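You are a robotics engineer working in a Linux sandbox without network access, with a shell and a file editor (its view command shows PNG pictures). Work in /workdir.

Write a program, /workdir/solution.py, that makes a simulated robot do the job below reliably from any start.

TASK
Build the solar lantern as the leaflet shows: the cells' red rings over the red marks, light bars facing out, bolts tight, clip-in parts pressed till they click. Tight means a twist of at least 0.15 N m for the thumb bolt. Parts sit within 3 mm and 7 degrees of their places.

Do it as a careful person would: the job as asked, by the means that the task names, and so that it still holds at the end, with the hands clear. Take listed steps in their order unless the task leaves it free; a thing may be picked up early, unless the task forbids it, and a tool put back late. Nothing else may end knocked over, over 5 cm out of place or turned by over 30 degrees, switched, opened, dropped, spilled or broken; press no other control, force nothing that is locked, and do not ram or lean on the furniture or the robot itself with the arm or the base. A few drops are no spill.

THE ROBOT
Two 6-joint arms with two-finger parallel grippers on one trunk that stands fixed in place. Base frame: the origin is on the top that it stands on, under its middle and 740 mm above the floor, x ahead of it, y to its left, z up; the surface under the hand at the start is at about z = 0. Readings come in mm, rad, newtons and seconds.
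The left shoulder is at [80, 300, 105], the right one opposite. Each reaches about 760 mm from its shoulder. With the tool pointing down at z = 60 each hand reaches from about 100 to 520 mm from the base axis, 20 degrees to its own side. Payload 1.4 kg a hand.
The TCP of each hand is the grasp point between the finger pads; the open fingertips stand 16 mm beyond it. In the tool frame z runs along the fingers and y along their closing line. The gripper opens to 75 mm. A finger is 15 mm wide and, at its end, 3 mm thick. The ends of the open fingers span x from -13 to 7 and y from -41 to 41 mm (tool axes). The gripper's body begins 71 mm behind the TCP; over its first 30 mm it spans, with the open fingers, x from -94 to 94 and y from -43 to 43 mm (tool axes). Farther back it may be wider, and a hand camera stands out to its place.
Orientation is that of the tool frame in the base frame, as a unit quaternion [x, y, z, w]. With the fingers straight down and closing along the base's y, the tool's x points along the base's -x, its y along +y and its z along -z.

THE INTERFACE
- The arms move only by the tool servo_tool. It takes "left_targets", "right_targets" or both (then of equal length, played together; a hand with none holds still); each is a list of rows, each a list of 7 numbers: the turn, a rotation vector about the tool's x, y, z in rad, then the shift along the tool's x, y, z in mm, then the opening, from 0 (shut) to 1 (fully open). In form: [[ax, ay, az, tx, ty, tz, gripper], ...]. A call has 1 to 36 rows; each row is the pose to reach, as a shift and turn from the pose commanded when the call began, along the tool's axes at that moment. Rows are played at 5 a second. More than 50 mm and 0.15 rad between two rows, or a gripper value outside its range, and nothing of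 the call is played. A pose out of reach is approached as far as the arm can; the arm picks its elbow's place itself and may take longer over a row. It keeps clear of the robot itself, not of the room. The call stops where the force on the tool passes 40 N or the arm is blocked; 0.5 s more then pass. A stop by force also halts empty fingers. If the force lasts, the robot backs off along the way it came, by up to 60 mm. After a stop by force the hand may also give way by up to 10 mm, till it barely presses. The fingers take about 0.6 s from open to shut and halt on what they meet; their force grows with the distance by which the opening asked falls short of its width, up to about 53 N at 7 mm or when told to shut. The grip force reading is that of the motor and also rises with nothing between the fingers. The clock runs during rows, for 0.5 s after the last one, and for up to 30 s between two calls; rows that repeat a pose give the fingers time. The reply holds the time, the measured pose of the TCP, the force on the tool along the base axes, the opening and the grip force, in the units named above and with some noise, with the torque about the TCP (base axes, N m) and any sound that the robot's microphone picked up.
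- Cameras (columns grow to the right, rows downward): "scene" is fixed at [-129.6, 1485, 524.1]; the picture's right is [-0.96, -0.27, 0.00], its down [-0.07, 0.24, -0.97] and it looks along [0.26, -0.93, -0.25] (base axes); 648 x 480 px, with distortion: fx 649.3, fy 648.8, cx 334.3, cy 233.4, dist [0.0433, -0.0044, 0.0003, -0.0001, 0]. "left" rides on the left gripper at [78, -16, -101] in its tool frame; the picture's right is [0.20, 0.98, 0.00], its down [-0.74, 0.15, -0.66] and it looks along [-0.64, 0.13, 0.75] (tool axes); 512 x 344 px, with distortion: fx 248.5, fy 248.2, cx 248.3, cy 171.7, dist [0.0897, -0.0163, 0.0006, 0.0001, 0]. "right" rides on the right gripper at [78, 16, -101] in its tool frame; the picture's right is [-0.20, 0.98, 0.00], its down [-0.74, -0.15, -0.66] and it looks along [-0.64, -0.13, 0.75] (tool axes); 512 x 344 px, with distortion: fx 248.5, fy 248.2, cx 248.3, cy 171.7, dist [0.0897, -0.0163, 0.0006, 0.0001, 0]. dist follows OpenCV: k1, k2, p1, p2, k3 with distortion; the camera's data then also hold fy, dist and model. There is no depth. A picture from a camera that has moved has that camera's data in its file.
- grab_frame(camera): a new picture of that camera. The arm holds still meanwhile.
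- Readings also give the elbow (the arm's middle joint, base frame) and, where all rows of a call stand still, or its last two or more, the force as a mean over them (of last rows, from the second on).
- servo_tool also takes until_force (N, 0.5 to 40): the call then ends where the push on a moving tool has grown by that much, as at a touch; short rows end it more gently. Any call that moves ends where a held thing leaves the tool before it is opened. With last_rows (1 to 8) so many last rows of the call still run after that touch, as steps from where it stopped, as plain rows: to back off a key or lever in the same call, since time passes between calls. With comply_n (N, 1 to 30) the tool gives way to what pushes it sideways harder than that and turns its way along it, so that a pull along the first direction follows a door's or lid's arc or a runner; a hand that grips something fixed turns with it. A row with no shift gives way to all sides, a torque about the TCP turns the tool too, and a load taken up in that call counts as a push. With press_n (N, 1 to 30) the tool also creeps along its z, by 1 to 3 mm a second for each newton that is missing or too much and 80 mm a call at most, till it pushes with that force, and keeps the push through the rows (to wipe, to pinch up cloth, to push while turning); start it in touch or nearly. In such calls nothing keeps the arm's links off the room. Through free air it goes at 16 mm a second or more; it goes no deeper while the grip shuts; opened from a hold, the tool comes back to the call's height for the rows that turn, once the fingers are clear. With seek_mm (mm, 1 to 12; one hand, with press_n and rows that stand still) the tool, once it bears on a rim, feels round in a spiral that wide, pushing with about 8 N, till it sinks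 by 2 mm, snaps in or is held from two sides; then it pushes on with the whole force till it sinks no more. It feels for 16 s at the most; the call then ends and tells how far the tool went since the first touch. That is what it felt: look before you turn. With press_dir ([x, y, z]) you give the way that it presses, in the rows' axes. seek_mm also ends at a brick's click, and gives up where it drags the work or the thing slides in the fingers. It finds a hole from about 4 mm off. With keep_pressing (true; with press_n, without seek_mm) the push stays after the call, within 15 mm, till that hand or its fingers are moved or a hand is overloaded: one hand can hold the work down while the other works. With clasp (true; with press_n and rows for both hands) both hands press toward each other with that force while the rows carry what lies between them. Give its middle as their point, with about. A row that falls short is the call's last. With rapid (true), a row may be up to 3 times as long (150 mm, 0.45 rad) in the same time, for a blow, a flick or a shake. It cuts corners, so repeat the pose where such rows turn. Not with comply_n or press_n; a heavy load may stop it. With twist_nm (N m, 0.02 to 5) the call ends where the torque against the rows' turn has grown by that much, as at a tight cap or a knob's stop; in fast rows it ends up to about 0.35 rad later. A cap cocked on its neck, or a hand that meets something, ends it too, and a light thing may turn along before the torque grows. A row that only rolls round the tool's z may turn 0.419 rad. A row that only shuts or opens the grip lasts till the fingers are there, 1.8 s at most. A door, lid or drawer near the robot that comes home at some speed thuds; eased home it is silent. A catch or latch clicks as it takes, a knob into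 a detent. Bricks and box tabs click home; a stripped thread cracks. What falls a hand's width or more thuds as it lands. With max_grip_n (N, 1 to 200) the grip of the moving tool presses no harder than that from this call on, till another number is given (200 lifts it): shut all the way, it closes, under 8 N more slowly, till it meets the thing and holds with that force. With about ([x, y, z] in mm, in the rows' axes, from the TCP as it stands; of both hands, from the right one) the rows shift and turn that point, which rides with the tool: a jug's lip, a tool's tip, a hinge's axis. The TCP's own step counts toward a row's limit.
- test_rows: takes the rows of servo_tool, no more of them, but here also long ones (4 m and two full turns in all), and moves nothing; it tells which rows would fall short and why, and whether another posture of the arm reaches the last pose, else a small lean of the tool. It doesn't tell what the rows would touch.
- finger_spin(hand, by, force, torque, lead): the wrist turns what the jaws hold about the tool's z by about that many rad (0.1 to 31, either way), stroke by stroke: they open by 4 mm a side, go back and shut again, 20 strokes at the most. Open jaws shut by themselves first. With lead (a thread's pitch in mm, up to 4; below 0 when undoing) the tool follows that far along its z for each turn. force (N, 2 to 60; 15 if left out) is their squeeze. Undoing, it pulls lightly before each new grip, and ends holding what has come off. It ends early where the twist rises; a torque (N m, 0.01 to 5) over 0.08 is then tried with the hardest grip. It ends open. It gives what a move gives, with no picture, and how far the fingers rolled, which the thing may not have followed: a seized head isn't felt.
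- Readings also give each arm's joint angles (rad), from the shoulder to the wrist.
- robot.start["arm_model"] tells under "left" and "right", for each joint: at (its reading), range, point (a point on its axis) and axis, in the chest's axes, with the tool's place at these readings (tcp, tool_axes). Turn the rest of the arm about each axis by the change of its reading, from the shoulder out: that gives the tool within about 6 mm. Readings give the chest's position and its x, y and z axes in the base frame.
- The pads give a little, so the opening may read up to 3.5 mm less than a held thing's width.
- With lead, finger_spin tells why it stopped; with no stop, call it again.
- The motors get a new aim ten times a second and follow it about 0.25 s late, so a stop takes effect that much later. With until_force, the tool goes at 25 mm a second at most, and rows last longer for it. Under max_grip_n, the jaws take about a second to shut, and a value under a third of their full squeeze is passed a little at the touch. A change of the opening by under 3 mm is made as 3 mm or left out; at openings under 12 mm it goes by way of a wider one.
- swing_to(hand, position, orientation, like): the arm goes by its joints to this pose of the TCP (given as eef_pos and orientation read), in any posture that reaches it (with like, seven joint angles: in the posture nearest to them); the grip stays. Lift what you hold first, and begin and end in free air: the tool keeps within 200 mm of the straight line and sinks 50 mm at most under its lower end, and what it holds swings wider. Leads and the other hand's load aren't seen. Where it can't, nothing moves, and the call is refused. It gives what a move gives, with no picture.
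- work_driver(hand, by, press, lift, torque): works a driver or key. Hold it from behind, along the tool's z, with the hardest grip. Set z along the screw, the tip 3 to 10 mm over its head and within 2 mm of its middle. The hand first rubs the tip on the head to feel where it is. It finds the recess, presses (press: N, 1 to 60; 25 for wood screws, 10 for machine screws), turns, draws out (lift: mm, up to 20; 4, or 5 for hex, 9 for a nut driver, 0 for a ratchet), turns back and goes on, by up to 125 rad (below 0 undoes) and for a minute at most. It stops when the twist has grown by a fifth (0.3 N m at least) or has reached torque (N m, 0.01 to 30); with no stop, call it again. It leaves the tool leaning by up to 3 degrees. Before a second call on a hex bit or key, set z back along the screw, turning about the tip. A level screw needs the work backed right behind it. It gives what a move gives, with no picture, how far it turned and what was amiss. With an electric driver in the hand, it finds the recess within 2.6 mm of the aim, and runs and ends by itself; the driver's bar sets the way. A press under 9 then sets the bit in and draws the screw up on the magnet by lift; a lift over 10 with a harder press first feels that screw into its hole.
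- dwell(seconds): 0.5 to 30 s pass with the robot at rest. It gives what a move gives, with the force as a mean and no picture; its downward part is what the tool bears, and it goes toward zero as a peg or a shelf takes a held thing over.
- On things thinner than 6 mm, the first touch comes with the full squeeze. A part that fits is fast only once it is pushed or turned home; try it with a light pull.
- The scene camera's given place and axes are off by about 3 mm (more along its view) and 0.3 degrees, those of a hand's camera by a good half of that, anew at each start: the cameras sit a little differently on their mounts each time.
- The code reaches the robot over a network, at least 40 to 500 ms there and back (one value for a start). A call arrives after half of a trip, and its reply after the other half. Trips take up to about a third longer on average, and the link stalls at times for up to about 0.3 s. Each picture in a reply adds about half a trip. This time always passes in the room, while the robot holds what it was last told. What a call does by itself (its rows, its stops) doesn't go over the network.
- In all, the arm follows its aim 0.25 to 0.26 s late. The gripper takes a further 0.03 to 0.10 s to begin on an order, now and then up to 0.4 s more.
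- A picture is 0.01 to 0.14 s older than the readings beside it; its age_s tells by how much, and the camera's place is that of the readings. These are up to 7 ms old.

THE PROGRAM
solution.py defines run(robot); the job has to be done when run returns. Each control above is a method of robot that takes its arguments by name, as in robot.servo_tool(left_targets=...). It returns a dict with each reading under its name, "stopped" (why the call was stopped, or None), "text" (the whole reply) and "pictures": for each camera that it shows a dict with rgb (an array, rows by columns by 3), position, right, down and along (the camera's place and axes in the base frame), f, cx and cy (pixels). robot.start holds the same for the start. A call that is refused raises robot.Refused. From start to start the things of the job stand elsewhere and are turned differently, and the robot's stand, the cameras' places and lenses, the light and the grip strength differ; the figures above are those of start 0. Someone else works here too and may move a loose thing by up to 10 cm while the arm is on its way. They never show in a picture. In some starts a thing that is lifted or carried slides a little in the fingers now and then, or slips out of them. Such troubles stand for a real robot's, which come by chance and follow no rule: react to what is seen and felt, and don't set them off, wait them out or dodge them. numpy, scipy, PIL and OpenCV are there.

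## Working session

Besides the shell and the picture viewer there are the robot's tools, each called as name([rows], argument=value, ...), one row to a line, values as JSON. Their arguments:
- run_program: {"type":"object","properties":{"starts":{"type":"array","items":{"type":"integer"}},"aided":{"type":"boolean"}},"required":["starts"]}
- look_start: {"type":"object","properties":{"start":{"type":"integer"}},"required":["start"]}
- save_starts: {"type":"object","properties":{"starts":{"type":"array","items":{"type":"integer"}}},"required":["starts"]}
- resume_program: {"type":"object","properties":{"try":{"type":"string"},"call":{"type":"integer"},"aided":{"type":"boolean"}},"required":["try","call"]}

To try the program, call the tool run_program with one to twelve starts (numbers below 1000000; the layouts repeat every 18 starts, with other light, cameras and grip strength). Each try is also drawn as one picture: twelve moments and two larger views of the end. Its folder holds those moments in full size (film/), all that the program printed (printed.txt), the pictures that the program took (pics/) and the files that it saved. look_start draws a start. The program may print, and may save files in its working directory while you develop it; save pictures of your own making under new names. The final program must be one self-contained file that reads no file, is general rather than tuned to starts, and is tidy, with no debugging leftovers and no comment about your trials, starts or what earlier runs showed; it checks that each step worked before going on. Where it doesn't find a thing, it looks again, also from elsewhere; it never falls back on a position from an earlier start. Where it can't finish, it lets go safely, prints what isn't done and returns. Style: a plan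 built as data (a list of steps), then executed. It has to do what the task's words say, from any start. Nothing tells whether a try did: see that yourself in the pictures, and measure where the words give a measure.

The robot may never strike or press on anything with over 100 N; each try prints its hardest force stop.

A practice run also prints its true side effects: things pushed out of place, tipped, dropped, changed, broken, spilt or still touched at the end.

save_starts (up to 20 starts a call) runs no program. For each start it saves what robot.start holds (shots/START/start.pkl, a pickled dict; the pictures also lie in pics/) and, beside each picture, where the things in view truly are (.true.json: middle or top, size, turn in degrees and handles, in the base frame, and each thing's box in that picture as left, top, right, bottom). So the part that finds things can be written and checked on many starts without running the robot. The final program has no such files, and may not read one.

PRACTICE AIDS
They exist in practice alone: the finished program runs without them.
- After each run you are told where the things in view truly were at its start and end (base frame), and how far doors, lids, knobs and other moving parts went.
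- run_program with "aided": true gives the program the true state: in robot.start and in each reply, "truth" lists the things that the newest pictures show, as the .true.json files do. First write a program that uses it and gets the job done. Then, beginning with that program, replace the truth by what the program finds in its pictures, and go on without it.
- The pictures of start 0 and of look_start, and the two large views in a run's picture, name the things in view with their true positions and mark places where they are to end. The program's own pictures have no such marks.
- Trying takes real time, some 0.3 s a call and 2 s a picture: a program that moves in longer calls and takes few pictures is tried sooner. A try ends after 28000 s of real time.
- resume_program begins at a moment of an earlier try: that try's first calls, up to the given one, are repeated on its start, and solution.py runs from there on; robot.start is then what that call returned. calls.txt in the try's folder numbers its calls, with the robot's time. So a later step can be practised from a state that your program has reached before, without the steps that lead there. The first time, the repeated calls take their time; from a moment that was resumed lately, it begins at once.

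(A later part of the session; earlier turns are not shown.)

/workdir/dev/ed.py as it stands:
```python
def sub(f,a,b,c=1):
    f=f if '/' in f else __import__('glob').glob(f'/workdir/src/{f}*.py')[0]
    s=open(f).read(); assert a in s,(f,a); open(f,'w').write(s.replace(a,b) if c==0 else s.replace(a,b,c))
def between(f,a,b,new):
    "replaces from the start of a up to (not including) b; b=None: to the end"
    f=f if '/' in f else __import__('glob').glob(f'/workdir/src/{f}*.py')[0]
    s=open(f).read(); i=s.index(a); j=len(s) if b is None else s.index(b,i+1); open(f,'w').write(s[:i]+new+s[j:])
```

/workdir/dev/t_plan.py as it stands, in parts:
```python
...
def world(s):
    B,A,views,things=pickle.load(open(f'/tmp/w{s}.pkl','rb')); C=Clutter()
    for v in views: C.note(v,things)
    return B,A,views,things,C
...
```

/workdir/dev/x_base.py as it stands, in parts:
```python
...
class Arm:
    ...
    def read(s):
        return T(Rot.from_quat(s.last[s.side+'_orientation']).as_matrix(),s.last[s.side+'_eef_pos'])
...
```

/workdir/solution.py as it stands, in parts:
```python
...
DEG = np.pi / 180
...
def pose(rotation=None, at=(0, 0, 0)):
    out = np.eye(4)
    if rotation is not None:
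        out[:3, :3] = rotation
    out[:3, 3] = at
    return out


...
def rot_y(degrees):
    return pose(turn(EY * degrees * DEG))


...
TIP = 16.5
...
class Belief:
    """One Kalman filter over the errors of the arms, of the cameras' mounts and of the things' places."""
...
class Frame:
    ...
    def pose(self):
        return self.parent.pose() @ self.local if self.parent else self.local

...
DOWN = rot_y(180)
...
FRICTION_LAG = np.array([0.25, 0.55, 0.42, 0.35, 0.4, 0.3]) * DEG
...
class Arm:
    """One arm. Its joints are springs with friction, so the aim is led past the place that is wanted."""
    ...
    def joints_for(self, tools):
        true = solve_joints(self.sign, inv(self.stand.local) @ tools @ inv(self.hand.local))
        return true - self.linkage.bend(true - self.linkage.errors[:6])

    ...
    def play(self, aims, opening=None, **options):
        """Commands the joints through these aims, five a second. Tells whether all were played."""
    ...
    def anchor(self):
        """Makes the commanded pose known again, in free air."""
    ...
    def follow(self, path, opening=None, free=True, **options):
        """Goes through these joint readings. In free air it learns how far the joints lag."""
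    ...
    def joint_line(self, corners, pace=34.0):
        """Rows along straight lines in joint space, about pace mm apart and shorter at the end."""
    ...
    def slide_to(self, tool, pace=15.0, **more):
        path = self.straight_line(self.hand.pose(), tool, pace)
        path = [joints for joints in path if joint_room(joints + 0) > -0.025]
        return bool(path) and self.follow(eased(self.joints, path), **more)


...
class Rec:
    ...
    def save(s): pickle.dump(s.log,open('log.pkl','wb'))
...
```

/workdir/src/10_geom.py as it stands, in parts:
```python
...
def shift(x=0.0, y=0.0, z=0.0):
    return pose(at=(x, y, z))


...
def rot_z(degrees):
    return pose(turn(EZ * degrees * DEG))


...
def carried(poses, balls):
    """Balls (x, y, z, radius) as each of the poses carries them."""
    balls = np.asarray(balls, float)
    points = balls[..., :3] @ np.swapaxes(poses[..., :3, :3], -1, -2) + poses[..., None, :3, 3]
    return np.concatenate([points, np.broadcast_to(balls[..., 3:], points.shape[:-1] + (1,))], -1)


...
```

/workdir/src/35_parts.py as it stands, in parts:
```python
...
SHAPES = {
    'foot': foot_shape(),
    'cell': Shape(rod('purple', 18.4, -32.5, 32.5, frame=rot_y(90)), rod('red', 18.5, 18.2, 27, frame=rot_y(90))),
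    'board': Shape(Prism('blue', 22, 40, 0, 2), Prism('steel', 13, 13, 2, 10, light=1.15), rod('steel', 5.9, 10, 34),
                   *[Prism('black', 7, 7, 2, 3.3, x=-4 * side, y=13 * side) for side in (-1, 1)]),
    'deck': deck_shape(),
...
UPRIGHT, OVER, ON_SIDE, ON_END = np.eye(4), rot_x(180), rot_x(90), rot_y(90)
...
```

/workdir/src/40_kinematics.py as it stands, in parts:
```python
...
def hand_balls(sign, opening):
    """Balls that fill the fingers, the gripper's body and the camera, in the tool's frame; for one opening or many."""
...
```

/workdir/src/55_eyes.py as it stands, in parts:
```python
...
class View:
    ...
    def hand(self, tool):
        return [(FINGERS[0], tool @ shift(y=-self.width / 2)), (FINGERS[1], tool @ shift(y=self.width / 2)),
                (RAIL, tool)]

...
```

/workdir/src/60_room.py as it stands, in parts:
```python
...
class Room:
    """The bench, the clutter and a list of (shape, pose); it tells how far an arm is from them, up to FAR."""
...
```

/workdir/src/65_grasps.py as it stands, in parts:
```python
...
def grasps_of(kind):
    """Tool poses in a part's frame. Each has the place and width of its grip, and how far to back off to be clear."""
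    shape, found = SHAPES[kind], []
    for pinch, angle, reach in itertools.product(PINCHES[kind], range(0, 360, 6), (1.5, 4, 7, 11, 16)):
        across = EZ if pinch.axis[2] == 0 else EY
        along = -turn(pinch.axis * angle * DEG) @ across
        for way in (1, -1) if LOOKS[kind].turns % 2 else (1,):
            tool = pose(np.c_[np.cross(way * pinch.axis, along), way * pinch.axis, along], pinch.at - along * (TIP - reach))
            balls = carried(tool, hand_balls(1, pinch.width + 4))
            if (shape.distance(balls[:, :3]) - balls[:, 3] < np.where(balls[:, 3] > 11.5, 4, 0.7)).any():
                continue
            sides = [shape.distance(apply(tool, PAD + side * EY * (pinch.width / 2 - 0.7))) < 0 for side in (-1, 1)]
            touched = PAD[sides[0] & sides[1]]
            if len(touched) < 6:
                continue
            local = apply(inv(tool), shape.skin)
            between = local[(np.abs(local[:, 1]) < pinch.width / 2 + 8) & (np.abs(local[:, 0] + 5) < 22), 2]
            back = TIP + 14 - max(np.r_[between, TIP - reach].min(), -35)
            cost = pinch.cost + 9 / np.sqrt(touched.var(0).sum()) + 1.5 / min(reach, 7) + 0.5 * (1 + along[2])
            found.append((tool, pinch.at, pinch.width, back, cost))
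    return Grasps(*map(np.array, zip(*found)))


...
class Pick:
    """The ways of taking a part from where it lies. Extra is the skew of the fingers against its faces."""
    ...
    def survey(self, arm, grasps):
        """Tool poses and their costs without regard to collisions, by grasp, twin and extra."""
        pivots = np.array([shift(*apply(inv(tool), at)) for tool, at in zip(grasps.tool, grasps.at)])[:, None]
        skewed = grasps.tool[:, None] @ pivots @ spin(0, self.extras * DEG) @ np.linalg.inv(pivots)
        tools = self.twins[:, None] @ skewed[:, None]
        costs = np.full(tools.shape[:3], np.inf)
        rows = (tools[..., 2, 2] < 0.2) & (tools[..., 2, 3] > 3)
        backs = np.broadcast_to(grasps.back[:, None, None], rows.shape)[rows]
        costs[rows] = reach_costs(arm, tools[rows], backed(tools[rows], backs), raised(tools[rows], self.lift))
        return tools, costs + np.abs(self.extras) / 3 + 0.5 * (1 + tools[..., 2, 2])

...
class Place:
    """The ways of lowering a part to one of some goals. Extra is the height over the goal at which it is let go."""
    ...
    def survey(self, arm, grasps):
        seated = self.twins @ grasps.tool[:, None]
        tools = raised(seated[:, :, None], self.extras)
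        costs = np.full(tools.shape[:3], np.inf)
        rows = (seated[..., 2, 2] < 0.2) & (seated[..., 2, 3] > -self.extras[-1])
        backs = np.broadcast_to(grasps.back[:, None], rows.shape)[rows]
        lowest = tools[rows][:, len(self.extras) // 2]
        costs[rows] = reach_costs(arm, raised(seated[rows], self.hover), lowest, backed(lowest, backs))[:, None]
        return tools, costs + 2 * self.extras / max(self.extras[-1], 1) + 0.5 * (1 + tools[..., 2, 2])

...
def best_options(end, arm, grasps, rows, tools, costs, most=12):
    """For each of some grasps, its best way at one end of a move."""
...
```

```bash
cd /workdir && python3 - <<'E'
exec(open('/workdir/dev/ed.py').read())
sub('65',"(1.5, 4, 7, 11, 16)","(1.5, 3, 5, 9, 15)")
sub('65',"np.abs(self.extras) / 3 + 0.5 * (1 + tools[..., 2, 2])","np.abs(self.extras) / 3 + (1 + tools[..., 2, 2])")
sub('65',"max(self.extras[-1], 1) + 0.5 * (1 + tools[..., 2, 2])","max(self.extras[-1], 1) + 2 * (1 + tools[..., 2, 2])")
sub('65',"""            balls = carried(tool, hand_balls(1, pinch.width + 4))
""","""            balls = carried(tool, hands[pinch.width])
""")
sub('65',"    shape, found = SHAPES[kind], []\n","    shape, found = SHAPES[kind], []\n    hands = {pinch.width: hand_balls(1, pinch.width + 4) for pinch in PINCHES[kind]}\n")
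E
cat > /tmp/t1.py <<'E'
exec(open('/workdir/dev/t_plan.py').read().split("if __name__")[0])
B,A,views,things,C=world(0); G=grasps_of('stopper'); G=Grasps(*[x[G.width==20] for x in G])
ang=np.degrees(np.arctan2(G.tool[:,0,2],-G.tool[:,2,2])); reach=TIP-np.einsum('nk,nk->n',G.at-G.tool[:,:3,3],G.tool[:,:3,2])
def feas(end,arm):
    t,c=end.survey(arm,G); rows=np.flatnonzero(np.isfinite(c.min((1,2))))
    if not len(rows): return {}
    o=best_options(end,arm,G,rows,t,c); out={}
    for r,x in zip(rows,o):
        if x.cost<np.inf and abs(ang[r])>=24: out[int(round(ang[r]))]=min(out.get(int(round(ang[r])),99),round(x.cost+G.cost[r]))
    return dict(sorted(out.items()))
a=A['left']
for h in range(0,360,45):
    print('pick heading',h,feas(Pick(Room(C,[]),'stopper',shift(350,300,6)@rot_z(h)@ON_END,25),a))
for yaw in range(0,360,30):
    site=shift(270,0)@rot_z(yaw); built=[(SHAPES['foot'],site)]+[(SHAPES[s.kind],site@s.seat) for s in PLAN[2:4]]
    print('site yaw',yaw,feas(Place(Room(C,built),'stopper',[site@PLAN[4].seat],18,3),a))
E
python3 /tmp/t1.py
```

```text
pick heading 0 {72: 6, 78: 5, 84: 5, 90: 5, 96: 5, 102: 5, 108: 6, 114: 6, 120: 6, 126: 7}
pick heading 45 {-126: 7, -120: 7, -108: 12, 66: 6, 72: 5, 78: 5, 84: 5, 90: 5, 96: 5, 102: 5, 108: 6, 114: 6, 120: 6, 126: 7, 132: 7}
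pick heading 90 {-126: 6, -120: 6, -114: 6, -108: 6, -102: 5, -96: 5, -90: 5, -84: 5, -78: 5, -72: 5, -66: 5, -60: 6, -54: 6, 54: 6, 60: 6, 66: 5, 72: 5, 78: 5, 84: 5, 90: 5, 96: 5, 102: 5, 108: 6, 114: 6, 120: 6, 126: 7, 132: 8}
pick heading 135 {-114: 6, -108: 6, -102: 5, -96: 5, -90: 5, -84: 5, -78: 5, -72: 5, -66: 5, -60: 6, -54: 6, -48: 6, 54: 6, 60: 6, 72: 12}
pick heading 180 {-108: 6, -102: 5, -96: 5, -90: 5, -84: 5, -78: 5, -72: 5, -66: 5, -60: 6, -54: 7}
pick heading 225 {-114: 6, -108: 6, -102: 5, -96: 5, -90: 5, -84: 5, -78: 5, -72: 5, -66: 5, -60: 6, -54: 6, -48: 6, 54: 6, 60: 6, 66: 6, 72: 6, 78: 10}
pick heading 270 {-126: 6, -120: 6, -114: 6, -108: 6, -102: 5, -96: 5, -90: 5, -84: 5, -78: 5, -72: 5, -66: 6, -60: 6, -54: 6, 54: 6, 60: 6, 66: 5, 72: 5, 78: 5, 84: 5, 90: 5, 96: 5, 102: 5, 108: 6, 114: 6, 120: 6, 126: 7, 132: 7}
pick heading 315 {66: 6, 72: 5, 78: 5, 84: 5, 90: 5, 96: 5, 102: 5, 108: 6, 114: 6, 120: 6, 126: 7, 132: 7}
site yaw 0 {-24: 7}
site yaw 30 {-36: 7, -30: 6, -24: 6, 30: 6, 36: 7, 42: 8}
site yaw 60 {-36: 7, -30: 6, -24: 6, 30: 6, 36: 7, 42: 7, 48: 8, 54: 8, 60: 9}
site yaw 90 {30: 6, 36: 7, 42: 7, 48: 8, 54: 8, 60: 9}
site yaw 120 {30: 6, 36: 7, 42: 7, 48: 8, 54: 8, 60: 9}
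site yaw 150 {30: 6, 36: 7, 42: 7, 48: 8, 54: 8, 60: 9}
site yaw 180 {-36: 7, -30: 7, -24: 7, 30: 6, 36: 7, 42: 7, 48: 8, 54: 8, 60: 9}
site yaw 210 {-36: 7, -30: 6, -24: 6, 30: 6, 36: 7, 42: 7, 48: 8, 54: 8, 60: 10}
site yaw 240 {-48: 8, -42: 7, -36: 7, -30: 6, -24: 6, 30: 6, 36: 7, 42: 7, 48: 8, 54: 8, 60: 9}
site yaw 270 {30: 6, 36: 7, 42: 7, 48: 8, 54: 8, 60: 9}
site yaw 300 {30: 6, 36: 7, 42: 7, 48: 8}
site yaw 330 {30: 6, 36: 7, 42: 7, 48: 8, 54: 9}
```

```bash
cd /workdir && cat > dev/mk.sh <<'E'
#!/bin/bash
# builds solution.py from src and the given dev files
cd /workdir; python3 - "$@" <<'P'
import glob,sys
open('solution.py','w').write('\n\n'.join(open(f).read() for f in sorted(glob.glob('src/*.py'))+['dev/'+a+'.py' for a in sys.argv[1:]]))
P
python3 -m py_compile solution.py
E
chmod +x dev/mk.sh; cat > dev/x_land.py <<'E'
def run(robot):
    R=Rec(robot); B=Belief(); a=Arm(R,B,'left'); a.anchor(); rng=np.random.default_rng(0)
    err=lambda T:(a.hand.pose()[:3,3]-T[:3,3])
    try:
        for lean,z in((0,100),(30,190)):
            T=a.base@rot_z(-20)@shift(340,0,z)@rot_y(-lean)@rot_z(30)@DOWN
            a.follow(a.joint_line([a.joints,a.joints_for(shift(z=15)@T)]),0)
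            print('lean',lean,'slide',end=' ')
            for k in range(3):
                a.slide_to(shift(z=15)@T); a.slide_to(T,5); print(err(T).round(1),end=' ')
            print()
            q=a.joints_for(T); up=a.joints_for(shift(z=10)@T)-q
            for name,size,rows in(('A',0.8,(1,1,.5,0,0)),('B',0.8,(1,1,0,0)),('C',1.5,(1,1,.7,.4,.2,.1,0,0)),('D',0,(1,1,.5,0,0))):
                way=np.where(np.abs(up)>0.2*DEG,np.sign(up),1)*(size>0)+np.sign(up)*(size==0)*(np.abs(up)>0.2*DEG)
                off=way*np.maximum(np.abs(up),size*DEG); aim=q-way*FRICTION_LAG; print(name,end=' ')
                for k in range(5):
                    a.play([aim+(off+2*way*FRICTION_LAG)*r for r in rows[:2]]+[aim+off*r for r in rows[2:]]); print(err(T).round(1),end=' '); aim=aim+(q-a.joints)*(1 if k<2 else .6)
                print('lag',((a.aim-a.joints)/DEG).round(2))
                for dz in (2,4,6):
                    a.play([a.aim+(a.joints_for(shift(z=-2)@T)-q)]*2); print('   dz',dz,err(shift(z=-dz)@T).round(1),end='')
                print()
    finally: R.save()
E
dev/mk.sh rec x_land
```

```text
(no output)
```

run_program(starts=[0,1], aided=true)

```text
start 0: the program ran to its end; ended at 123 s after 79 calls; force stops 0; side effects: none; picture: runs/011_start0/film.png
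truly, at the start (base frame, mm): lantern foot middle [282.0, 14.0, 10.0], turned 174.0 degrees; dimmer board middle [207.0, 176.0, 37.0], turned -122.0 degrees; lantern deck middle [415.0, 238.0, 20.0], turned -84.0 degrees; lamp core middle [410.0, 117.0, 19.0], turned -119.0 degrees; light bar middle [373.0, -101.0, 29.0], turned -95.0 degrees; light bar middle [369.0, -143.0, 29.0], turned -95.0 degrees; light bar middle [365.0, -185.0, 29.0], turned -95.0 degrees; light bar middle [361.0, -227.0, 29.0], turned -95.0 degrees; mirror disc middle [206.0, -87.0, 9.0], turned -91.0 degrees; lantern pillar middle [452.0, -160.0, 54.0], turned -83.0 degrees; lantern pillar middle [459.0, -208.0, 54.0], turned -83.0 degrees; lantern roof middle [501.0, 213.0, 8.0], turned -92.0 degrees; lantern cell middle [235.0, 248.0, 16.0], turned -122.0 degrees; lantern cell middle [265.0, 229.0, 16.0], turned 58.0 degrees; port stopper middle [264.0, -134.0, 6.0], turned 24.0 degrees; thumb bolt middle [466.0, -258.0, 74.0], turned -82.0 degrees
truly, at the end (base frame, mm): lantern foot middle [282.0, 14.0, 10.0], turned 174.0 degrees; dimmer board middle [207.0, 176.0, 37.0], turned -122.0 degrees; lantern deck middle [415.0, 238.0, 20.0], turned -84.0 degrees; lamp core middle [410.0, 117.0, 19.0], turned -119.0 degrees; light bar middle [373.0, -101.0, 29.0], turned -95.0 degrees; light bar middle [369.0, -143.0, 29.0], turned -95.0 degrees; light bar middle [365.0, -185.0, 29.0], turned -95.0 degrees; light bar middle [361.0, -227.0, 29.0], turned -95.0 degrees; lantern globe middle [196.0, -213.0, 37.0], turned -172.0 degrees; mirror disc middle [206.0, -87.0, 9.0], turned -91.0 degrees; lantern pillar middle [452.0, -160.0, 54.0], turned -83.0 degrees; lantern pillar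 middle [459.0, -208.0, 54.0], turned -83.0 degrees; lantern roof middle [501.0, 213.0, 8.0], turned -92.0 degrees; lantern cell middle [235.0, 248.0, 16.0], turned -122.0 degrees; lantern cell middle [265.0, 229.0, 16.0], turned 58.0 degrees; port stopper middle [264.0, -134.0, 6.0], turned 24.0 degrees
lean 0 slide [-0.7 -0.6  0.4] [-0.2 -1.1  0.1] [-0.1 -1.3  1. ] 
A [ 0.3 -0.2 -1.5] [ 0.6 -0.3  0.8] [-0.9  1.  -0.5] [ 0.  -0.4  0.1] [-0.5  0.2 -0.9] lag [-0.35 -0.82  0.35 -0.31 -0.59 -0.34]
   dz 2 [-0.4  0.1 -0.2]   dz 4 [-0.5  0.4  0.8]   dz 6 [-0.5  0.5  0.9]
B [ 0.1  0.1 -1.4] [-0.1 -1.7 -0.6] [0.2 0.  0.5] [-0.2  1.2  0.8] [ 0.5 -0.2 -0.3] lag [-0.44 -1.04  0.72 -0.48 -0.52 -0.53]
   dz 2 [0.1 0.4 0.3]   dz 4 [0.2 1.  0.3]   dz 6 [0.7 1.  1. ]
C [ 0.2 -0.2 -0.9] [ 0.2  0.4 -0.2] [-0.3 -0.1 -0.2] [ 0.6 -0.3  0.3] [ 0.3  0.5 -0.1] lag [-0.3  -1.05  0.83 -0.63 -0.73 -0.47]
   dz 2 [0.5 0.3 0.3]   dz 4 [-0.1  0.1  0.4]   dz 6 [ 0.2 -0.1  0.9]
D [-0.2 -0.6 -0.7] [ 0.6 -0.6  2.1] [-0.2 -0.2  0.8] [-0.4  0.5  0.2] [-0.1  0.2  0.3] lag [-0.08  0.35  0.48 -0.37  0.1  -0.11]
   dz 2 [ 0.4 -0.   1.1]   dz 4 [ 0.2 -0.2  1.7]   dz 6 [-0.  -0.2  0.4]
lean 30 slide [0.4 0.3 0.6] [-0.8  0.3 -0.1] [-0.1  0.1  0.4] 
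A [0.2 0.1 0.1] [-0.4 -0.  -0.7] [ 0.9 -0.6  0.2] [-0.4  0.   0.1] [-0.5 -0.3  0.2] lag [-0.42 -0.53  0.37 -0.39 -0.53 -0.45]
   dz 2 [-1.  -0.3  0.2]   dz 4 [-0.2  0.6  0.2]   dz 6 [-0.1  0.4  0.4]
B [-0.1 -1.  -0.3] [ 0.1 -0.4  0.4] [-0.6  0.9 -0.5] [ 1.1  0.5 -0.6] [ 0.6 -0.9  1.1] lag [-0.48 -0.79  0.74 -0.36 -0.52 -0.44]
   dz 2 [-0.7  0.2  1.2]   dz 4 [-0.6  0.   1.3]   dz 6 [-0.7  0.4  0.8]
C [ 0.3 -0.1  0.2] [-1.1 -0.4  0.2] [ 0.6 -0.1  0.3] [-0.   0.5 -1.1] [ 0.8  0.1 -0.3] lag [-0.27 -0.61  0.39 -0.27 -0.42 -0.33]
   dz 2 [-0.3  0.4 -0.1]   dz 4 [-0.   0.4 -0. ]   dz 6 [ 0.2  0.3 -0. ]
D [-0.4 -0.   0.1] [ 0.3 -0.3  0.1] [ 0.3 -0.1 -0.3] [-0.4  0.4 -0.2] [ 0.5 -0.2 -0.6] lag [-0.15 -0.74  0.49 -0.36 -0.23 -0.14]
   dz 2 [-0.1 -0.   0.8]   dz 4 [ 0.4  0.3 -0.3]   dz 6 [-0.4  0.2  0.9]

start 1: the program ran to its end; ended at 136 s after 79 calls; force stops 0; side effects: none; picture: runs/011_start1/film.png
truly, at the start (base frame, mm): lantern foot middle [282.0, -100.0, 10.0], turned 101.0 degrees; dimmer board middle [260.0, 216.0, 37.0], turned -95.0 degrees; lantern deck middle [423.0, 264.0, 20.0], turned -80.0 degrees; light bar middle [367.0, -120.0, 29.0], turned -90.0 degrees; light bar middle [367.0, -162.0, 29.0], turned -90.0 degrees; light bar middle [367.0, -204.0, 29.0], turned -90.0 degrees; light bar middle [367.0, -246.0, 29.0], turned -90.0 degrees; lantern globe middle [155.0, 73.0, 37.0], turned 25.0 degrees; mirror disc middle [359.0, -319.0, 9.0], turned 177.0 degrees; lantern pillar middle [437.0, -100.0, 54.0], turned -80.0 degrees; lantern pillar middle [445.0, -147.0, 54.0], turned -80.0 degrees; lantern roof middle [510.0, 188.0, 8.0], turned -92.0 degrees; lantern cell middle [252.0, 293.0, 16.0], turned -95.0 degrees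; lantern cell middle [288.0, 290.0, 16.0], turned 85.0 degrees; dimmer knob middle [277.0, -280.0, 8.0], turned 42.0 degrees; port stopper middle [208.0, -18.0, 6.0], turned -86.0 degrees
truly, at the end (base frame, mm): lantern foot middle [282.0, -100.0, 10.0], turned 101.0 degrees; dimmer board middle [260.0, 216.0, 37.0], turned -95.0 degrees; lantern deck middle [423.0, 264.0, 20.0], turned -80.0 degrees; light bar middle [367.0, -120.0, 29.0], turned -90.0 degrees; light bar middle [367.0, -162.0, 29.0], turned -90.0 degrees; light bar middle [367.0, -204.0, 29.0], turned -90.0 degrees; light bar middle [367.0, -246.0, 29.0], turned -90.0 degrees; lantern globe middle [155.0, 73.0, 37.0], turned 25.0 degrees; mirror disc middle [359.0, -319.0, 9.0], turned 177.0 degrees; lantern pillar middle [437.0, -100.0, 54.0], turned -80.0 degrees; lantern pillar middle [445.0, -147.0, 54.0], turned -80.0 degrees; lantern roof middle [510.0, 188.0, 8.0], turned -92.0 degrees; lantern cell middle [252.0, 293.0, 16.0], turned -95.0 degrees; lantern cell middle [288.0, 290.0, 16.0], turned 85.0 degrees; dimmer knob middle [277.0, -280.0, 8.0], turned 42.0 degrees; port stopper middle [208.0, -18.0, 6.0], turned -86.0 degrees
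lean 0 slide [-0.2 -1.   1.4] [-0.  -1.1  0.2] [ 0.4 -0.6  1.8] 
A [ 0.5  0.8 -0.3] [-0.3  0.1 -1.9] [ 0.4 -1.7  0.8] [-0.5 -0.  -0.4] [ 0.5 -0.1  1.3] lag [-0.23 -0.7   0.47 -0.24 -0.37 -0.35]
   dz 2 [0.2 0.1 1.8]   dz 4 [-0.2  0.1  1.4]   dz 6 [-0.2  0.2  1.5]
B [ 0.9 -0.6  0.1] [-1.4  0.7 -2.5] [1.4 0.3 0.5] [ 0.4 -0.5  0.9] [-0.2 -0.6 -0.1] lag [-0.28 -0.82  0.38 -0.17 -0.29 -0.43]
   dz 2 [-0.5  0.3  0.1]   dz 4 [-0.3  0.2  0.6]   dz 6 [-0.6  0.5  1.2]
C [ 0.6  0.7 -0.5] [-0.3 -0.2 -0.7] [ 0.5 -0.5  0.3] [-0.2  0.6 -0. ] [0.2 0.5 0.1] lag [-0.1  -0.71  0.44 -0.33 -0.57 -0.47]
   dz 2 [0.7 0.4 0.2]   dz 4 [0.6 0.3 0.5]   dz 6 [-0.4  0.6  0.1]
D [1.  0.  1.9] [-0.1 -0.2 -0.2] [-0.1  0.1  0.5] [0.2 0.1 0.9] [-1.1  0.6 -0.7] lag [-0.02  0.49  0.23 -0.23 -0.22 -0.08]
   dz 2 [-0.9  0.2  0. ]   dz 4 [-0.8  0.8 -0.5]   dz 6 [-0.6  0.3 -0.4]
lean 30 slide [-0.1 -0.9  0.2] [-0.2 -0.5  0.9] [ 0.1 -0.9 -1.2] 
A [ 0.8  0.4 -0.2] [-0.   0.3 -0.5] [-0.6 -1.   0.7] [ 0.6 -0.7  0.4] [-0.   0.2  0.4] lag [-0.24 -1.01  1.05 -0.84 -0.43 -0.4 ]
   dz 2 [-0.6  0.2  0.4]   dz 4 [-0.1  1.   1.8]   dz 6 [-0.3  0.8  0.4]
B [ 0.2 -0.4 -0.3] [ 0.6 -0.4 -0.7] [-1.   0.4  0.4] [ 0.8  0.1 -0.1] [-0.5  0.2  0.5] lag [-0.3  -0.7   0.51 -0.41 -0.43 -0.38]
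   dz 2 [-1.1  0.7  1.2]   dz 4 [-1.3  0.6  1.3]   dz 6 [-1.   0.4  1.6]
C [ 0.9 -0.   0.9] [-0.9  0.4 -0.9] [ 0.7 -0.5  0.1] [-0.6  1.   0.7] [-0.4 -0.4 -0.6] lag [-0.22 -0.46  0.29 -0.32 -0.39 -0.26]
   dz 2 [-0.3 -0.7  0.3]   dz 4 [-0.2 -0.5 -0.2]   dz 6 [-0.2 -0.4  0.6]
D [ 0.6 -0.7 -0.1] [0.4 0.4 0.8] [-1.3 -0.1  0.1] [-0.   0.1  0.8] [ 0.5  0.1 -0.4] lag [ 0.02 -0.64  0.66 -0.37  0.06  0.09]
   dz 2 [-0.1 -0.1 -0.4]   dz 4 [-0.1  0.2 -0.9]   dz 6 [-0.8 -0.2 -0.8]
```

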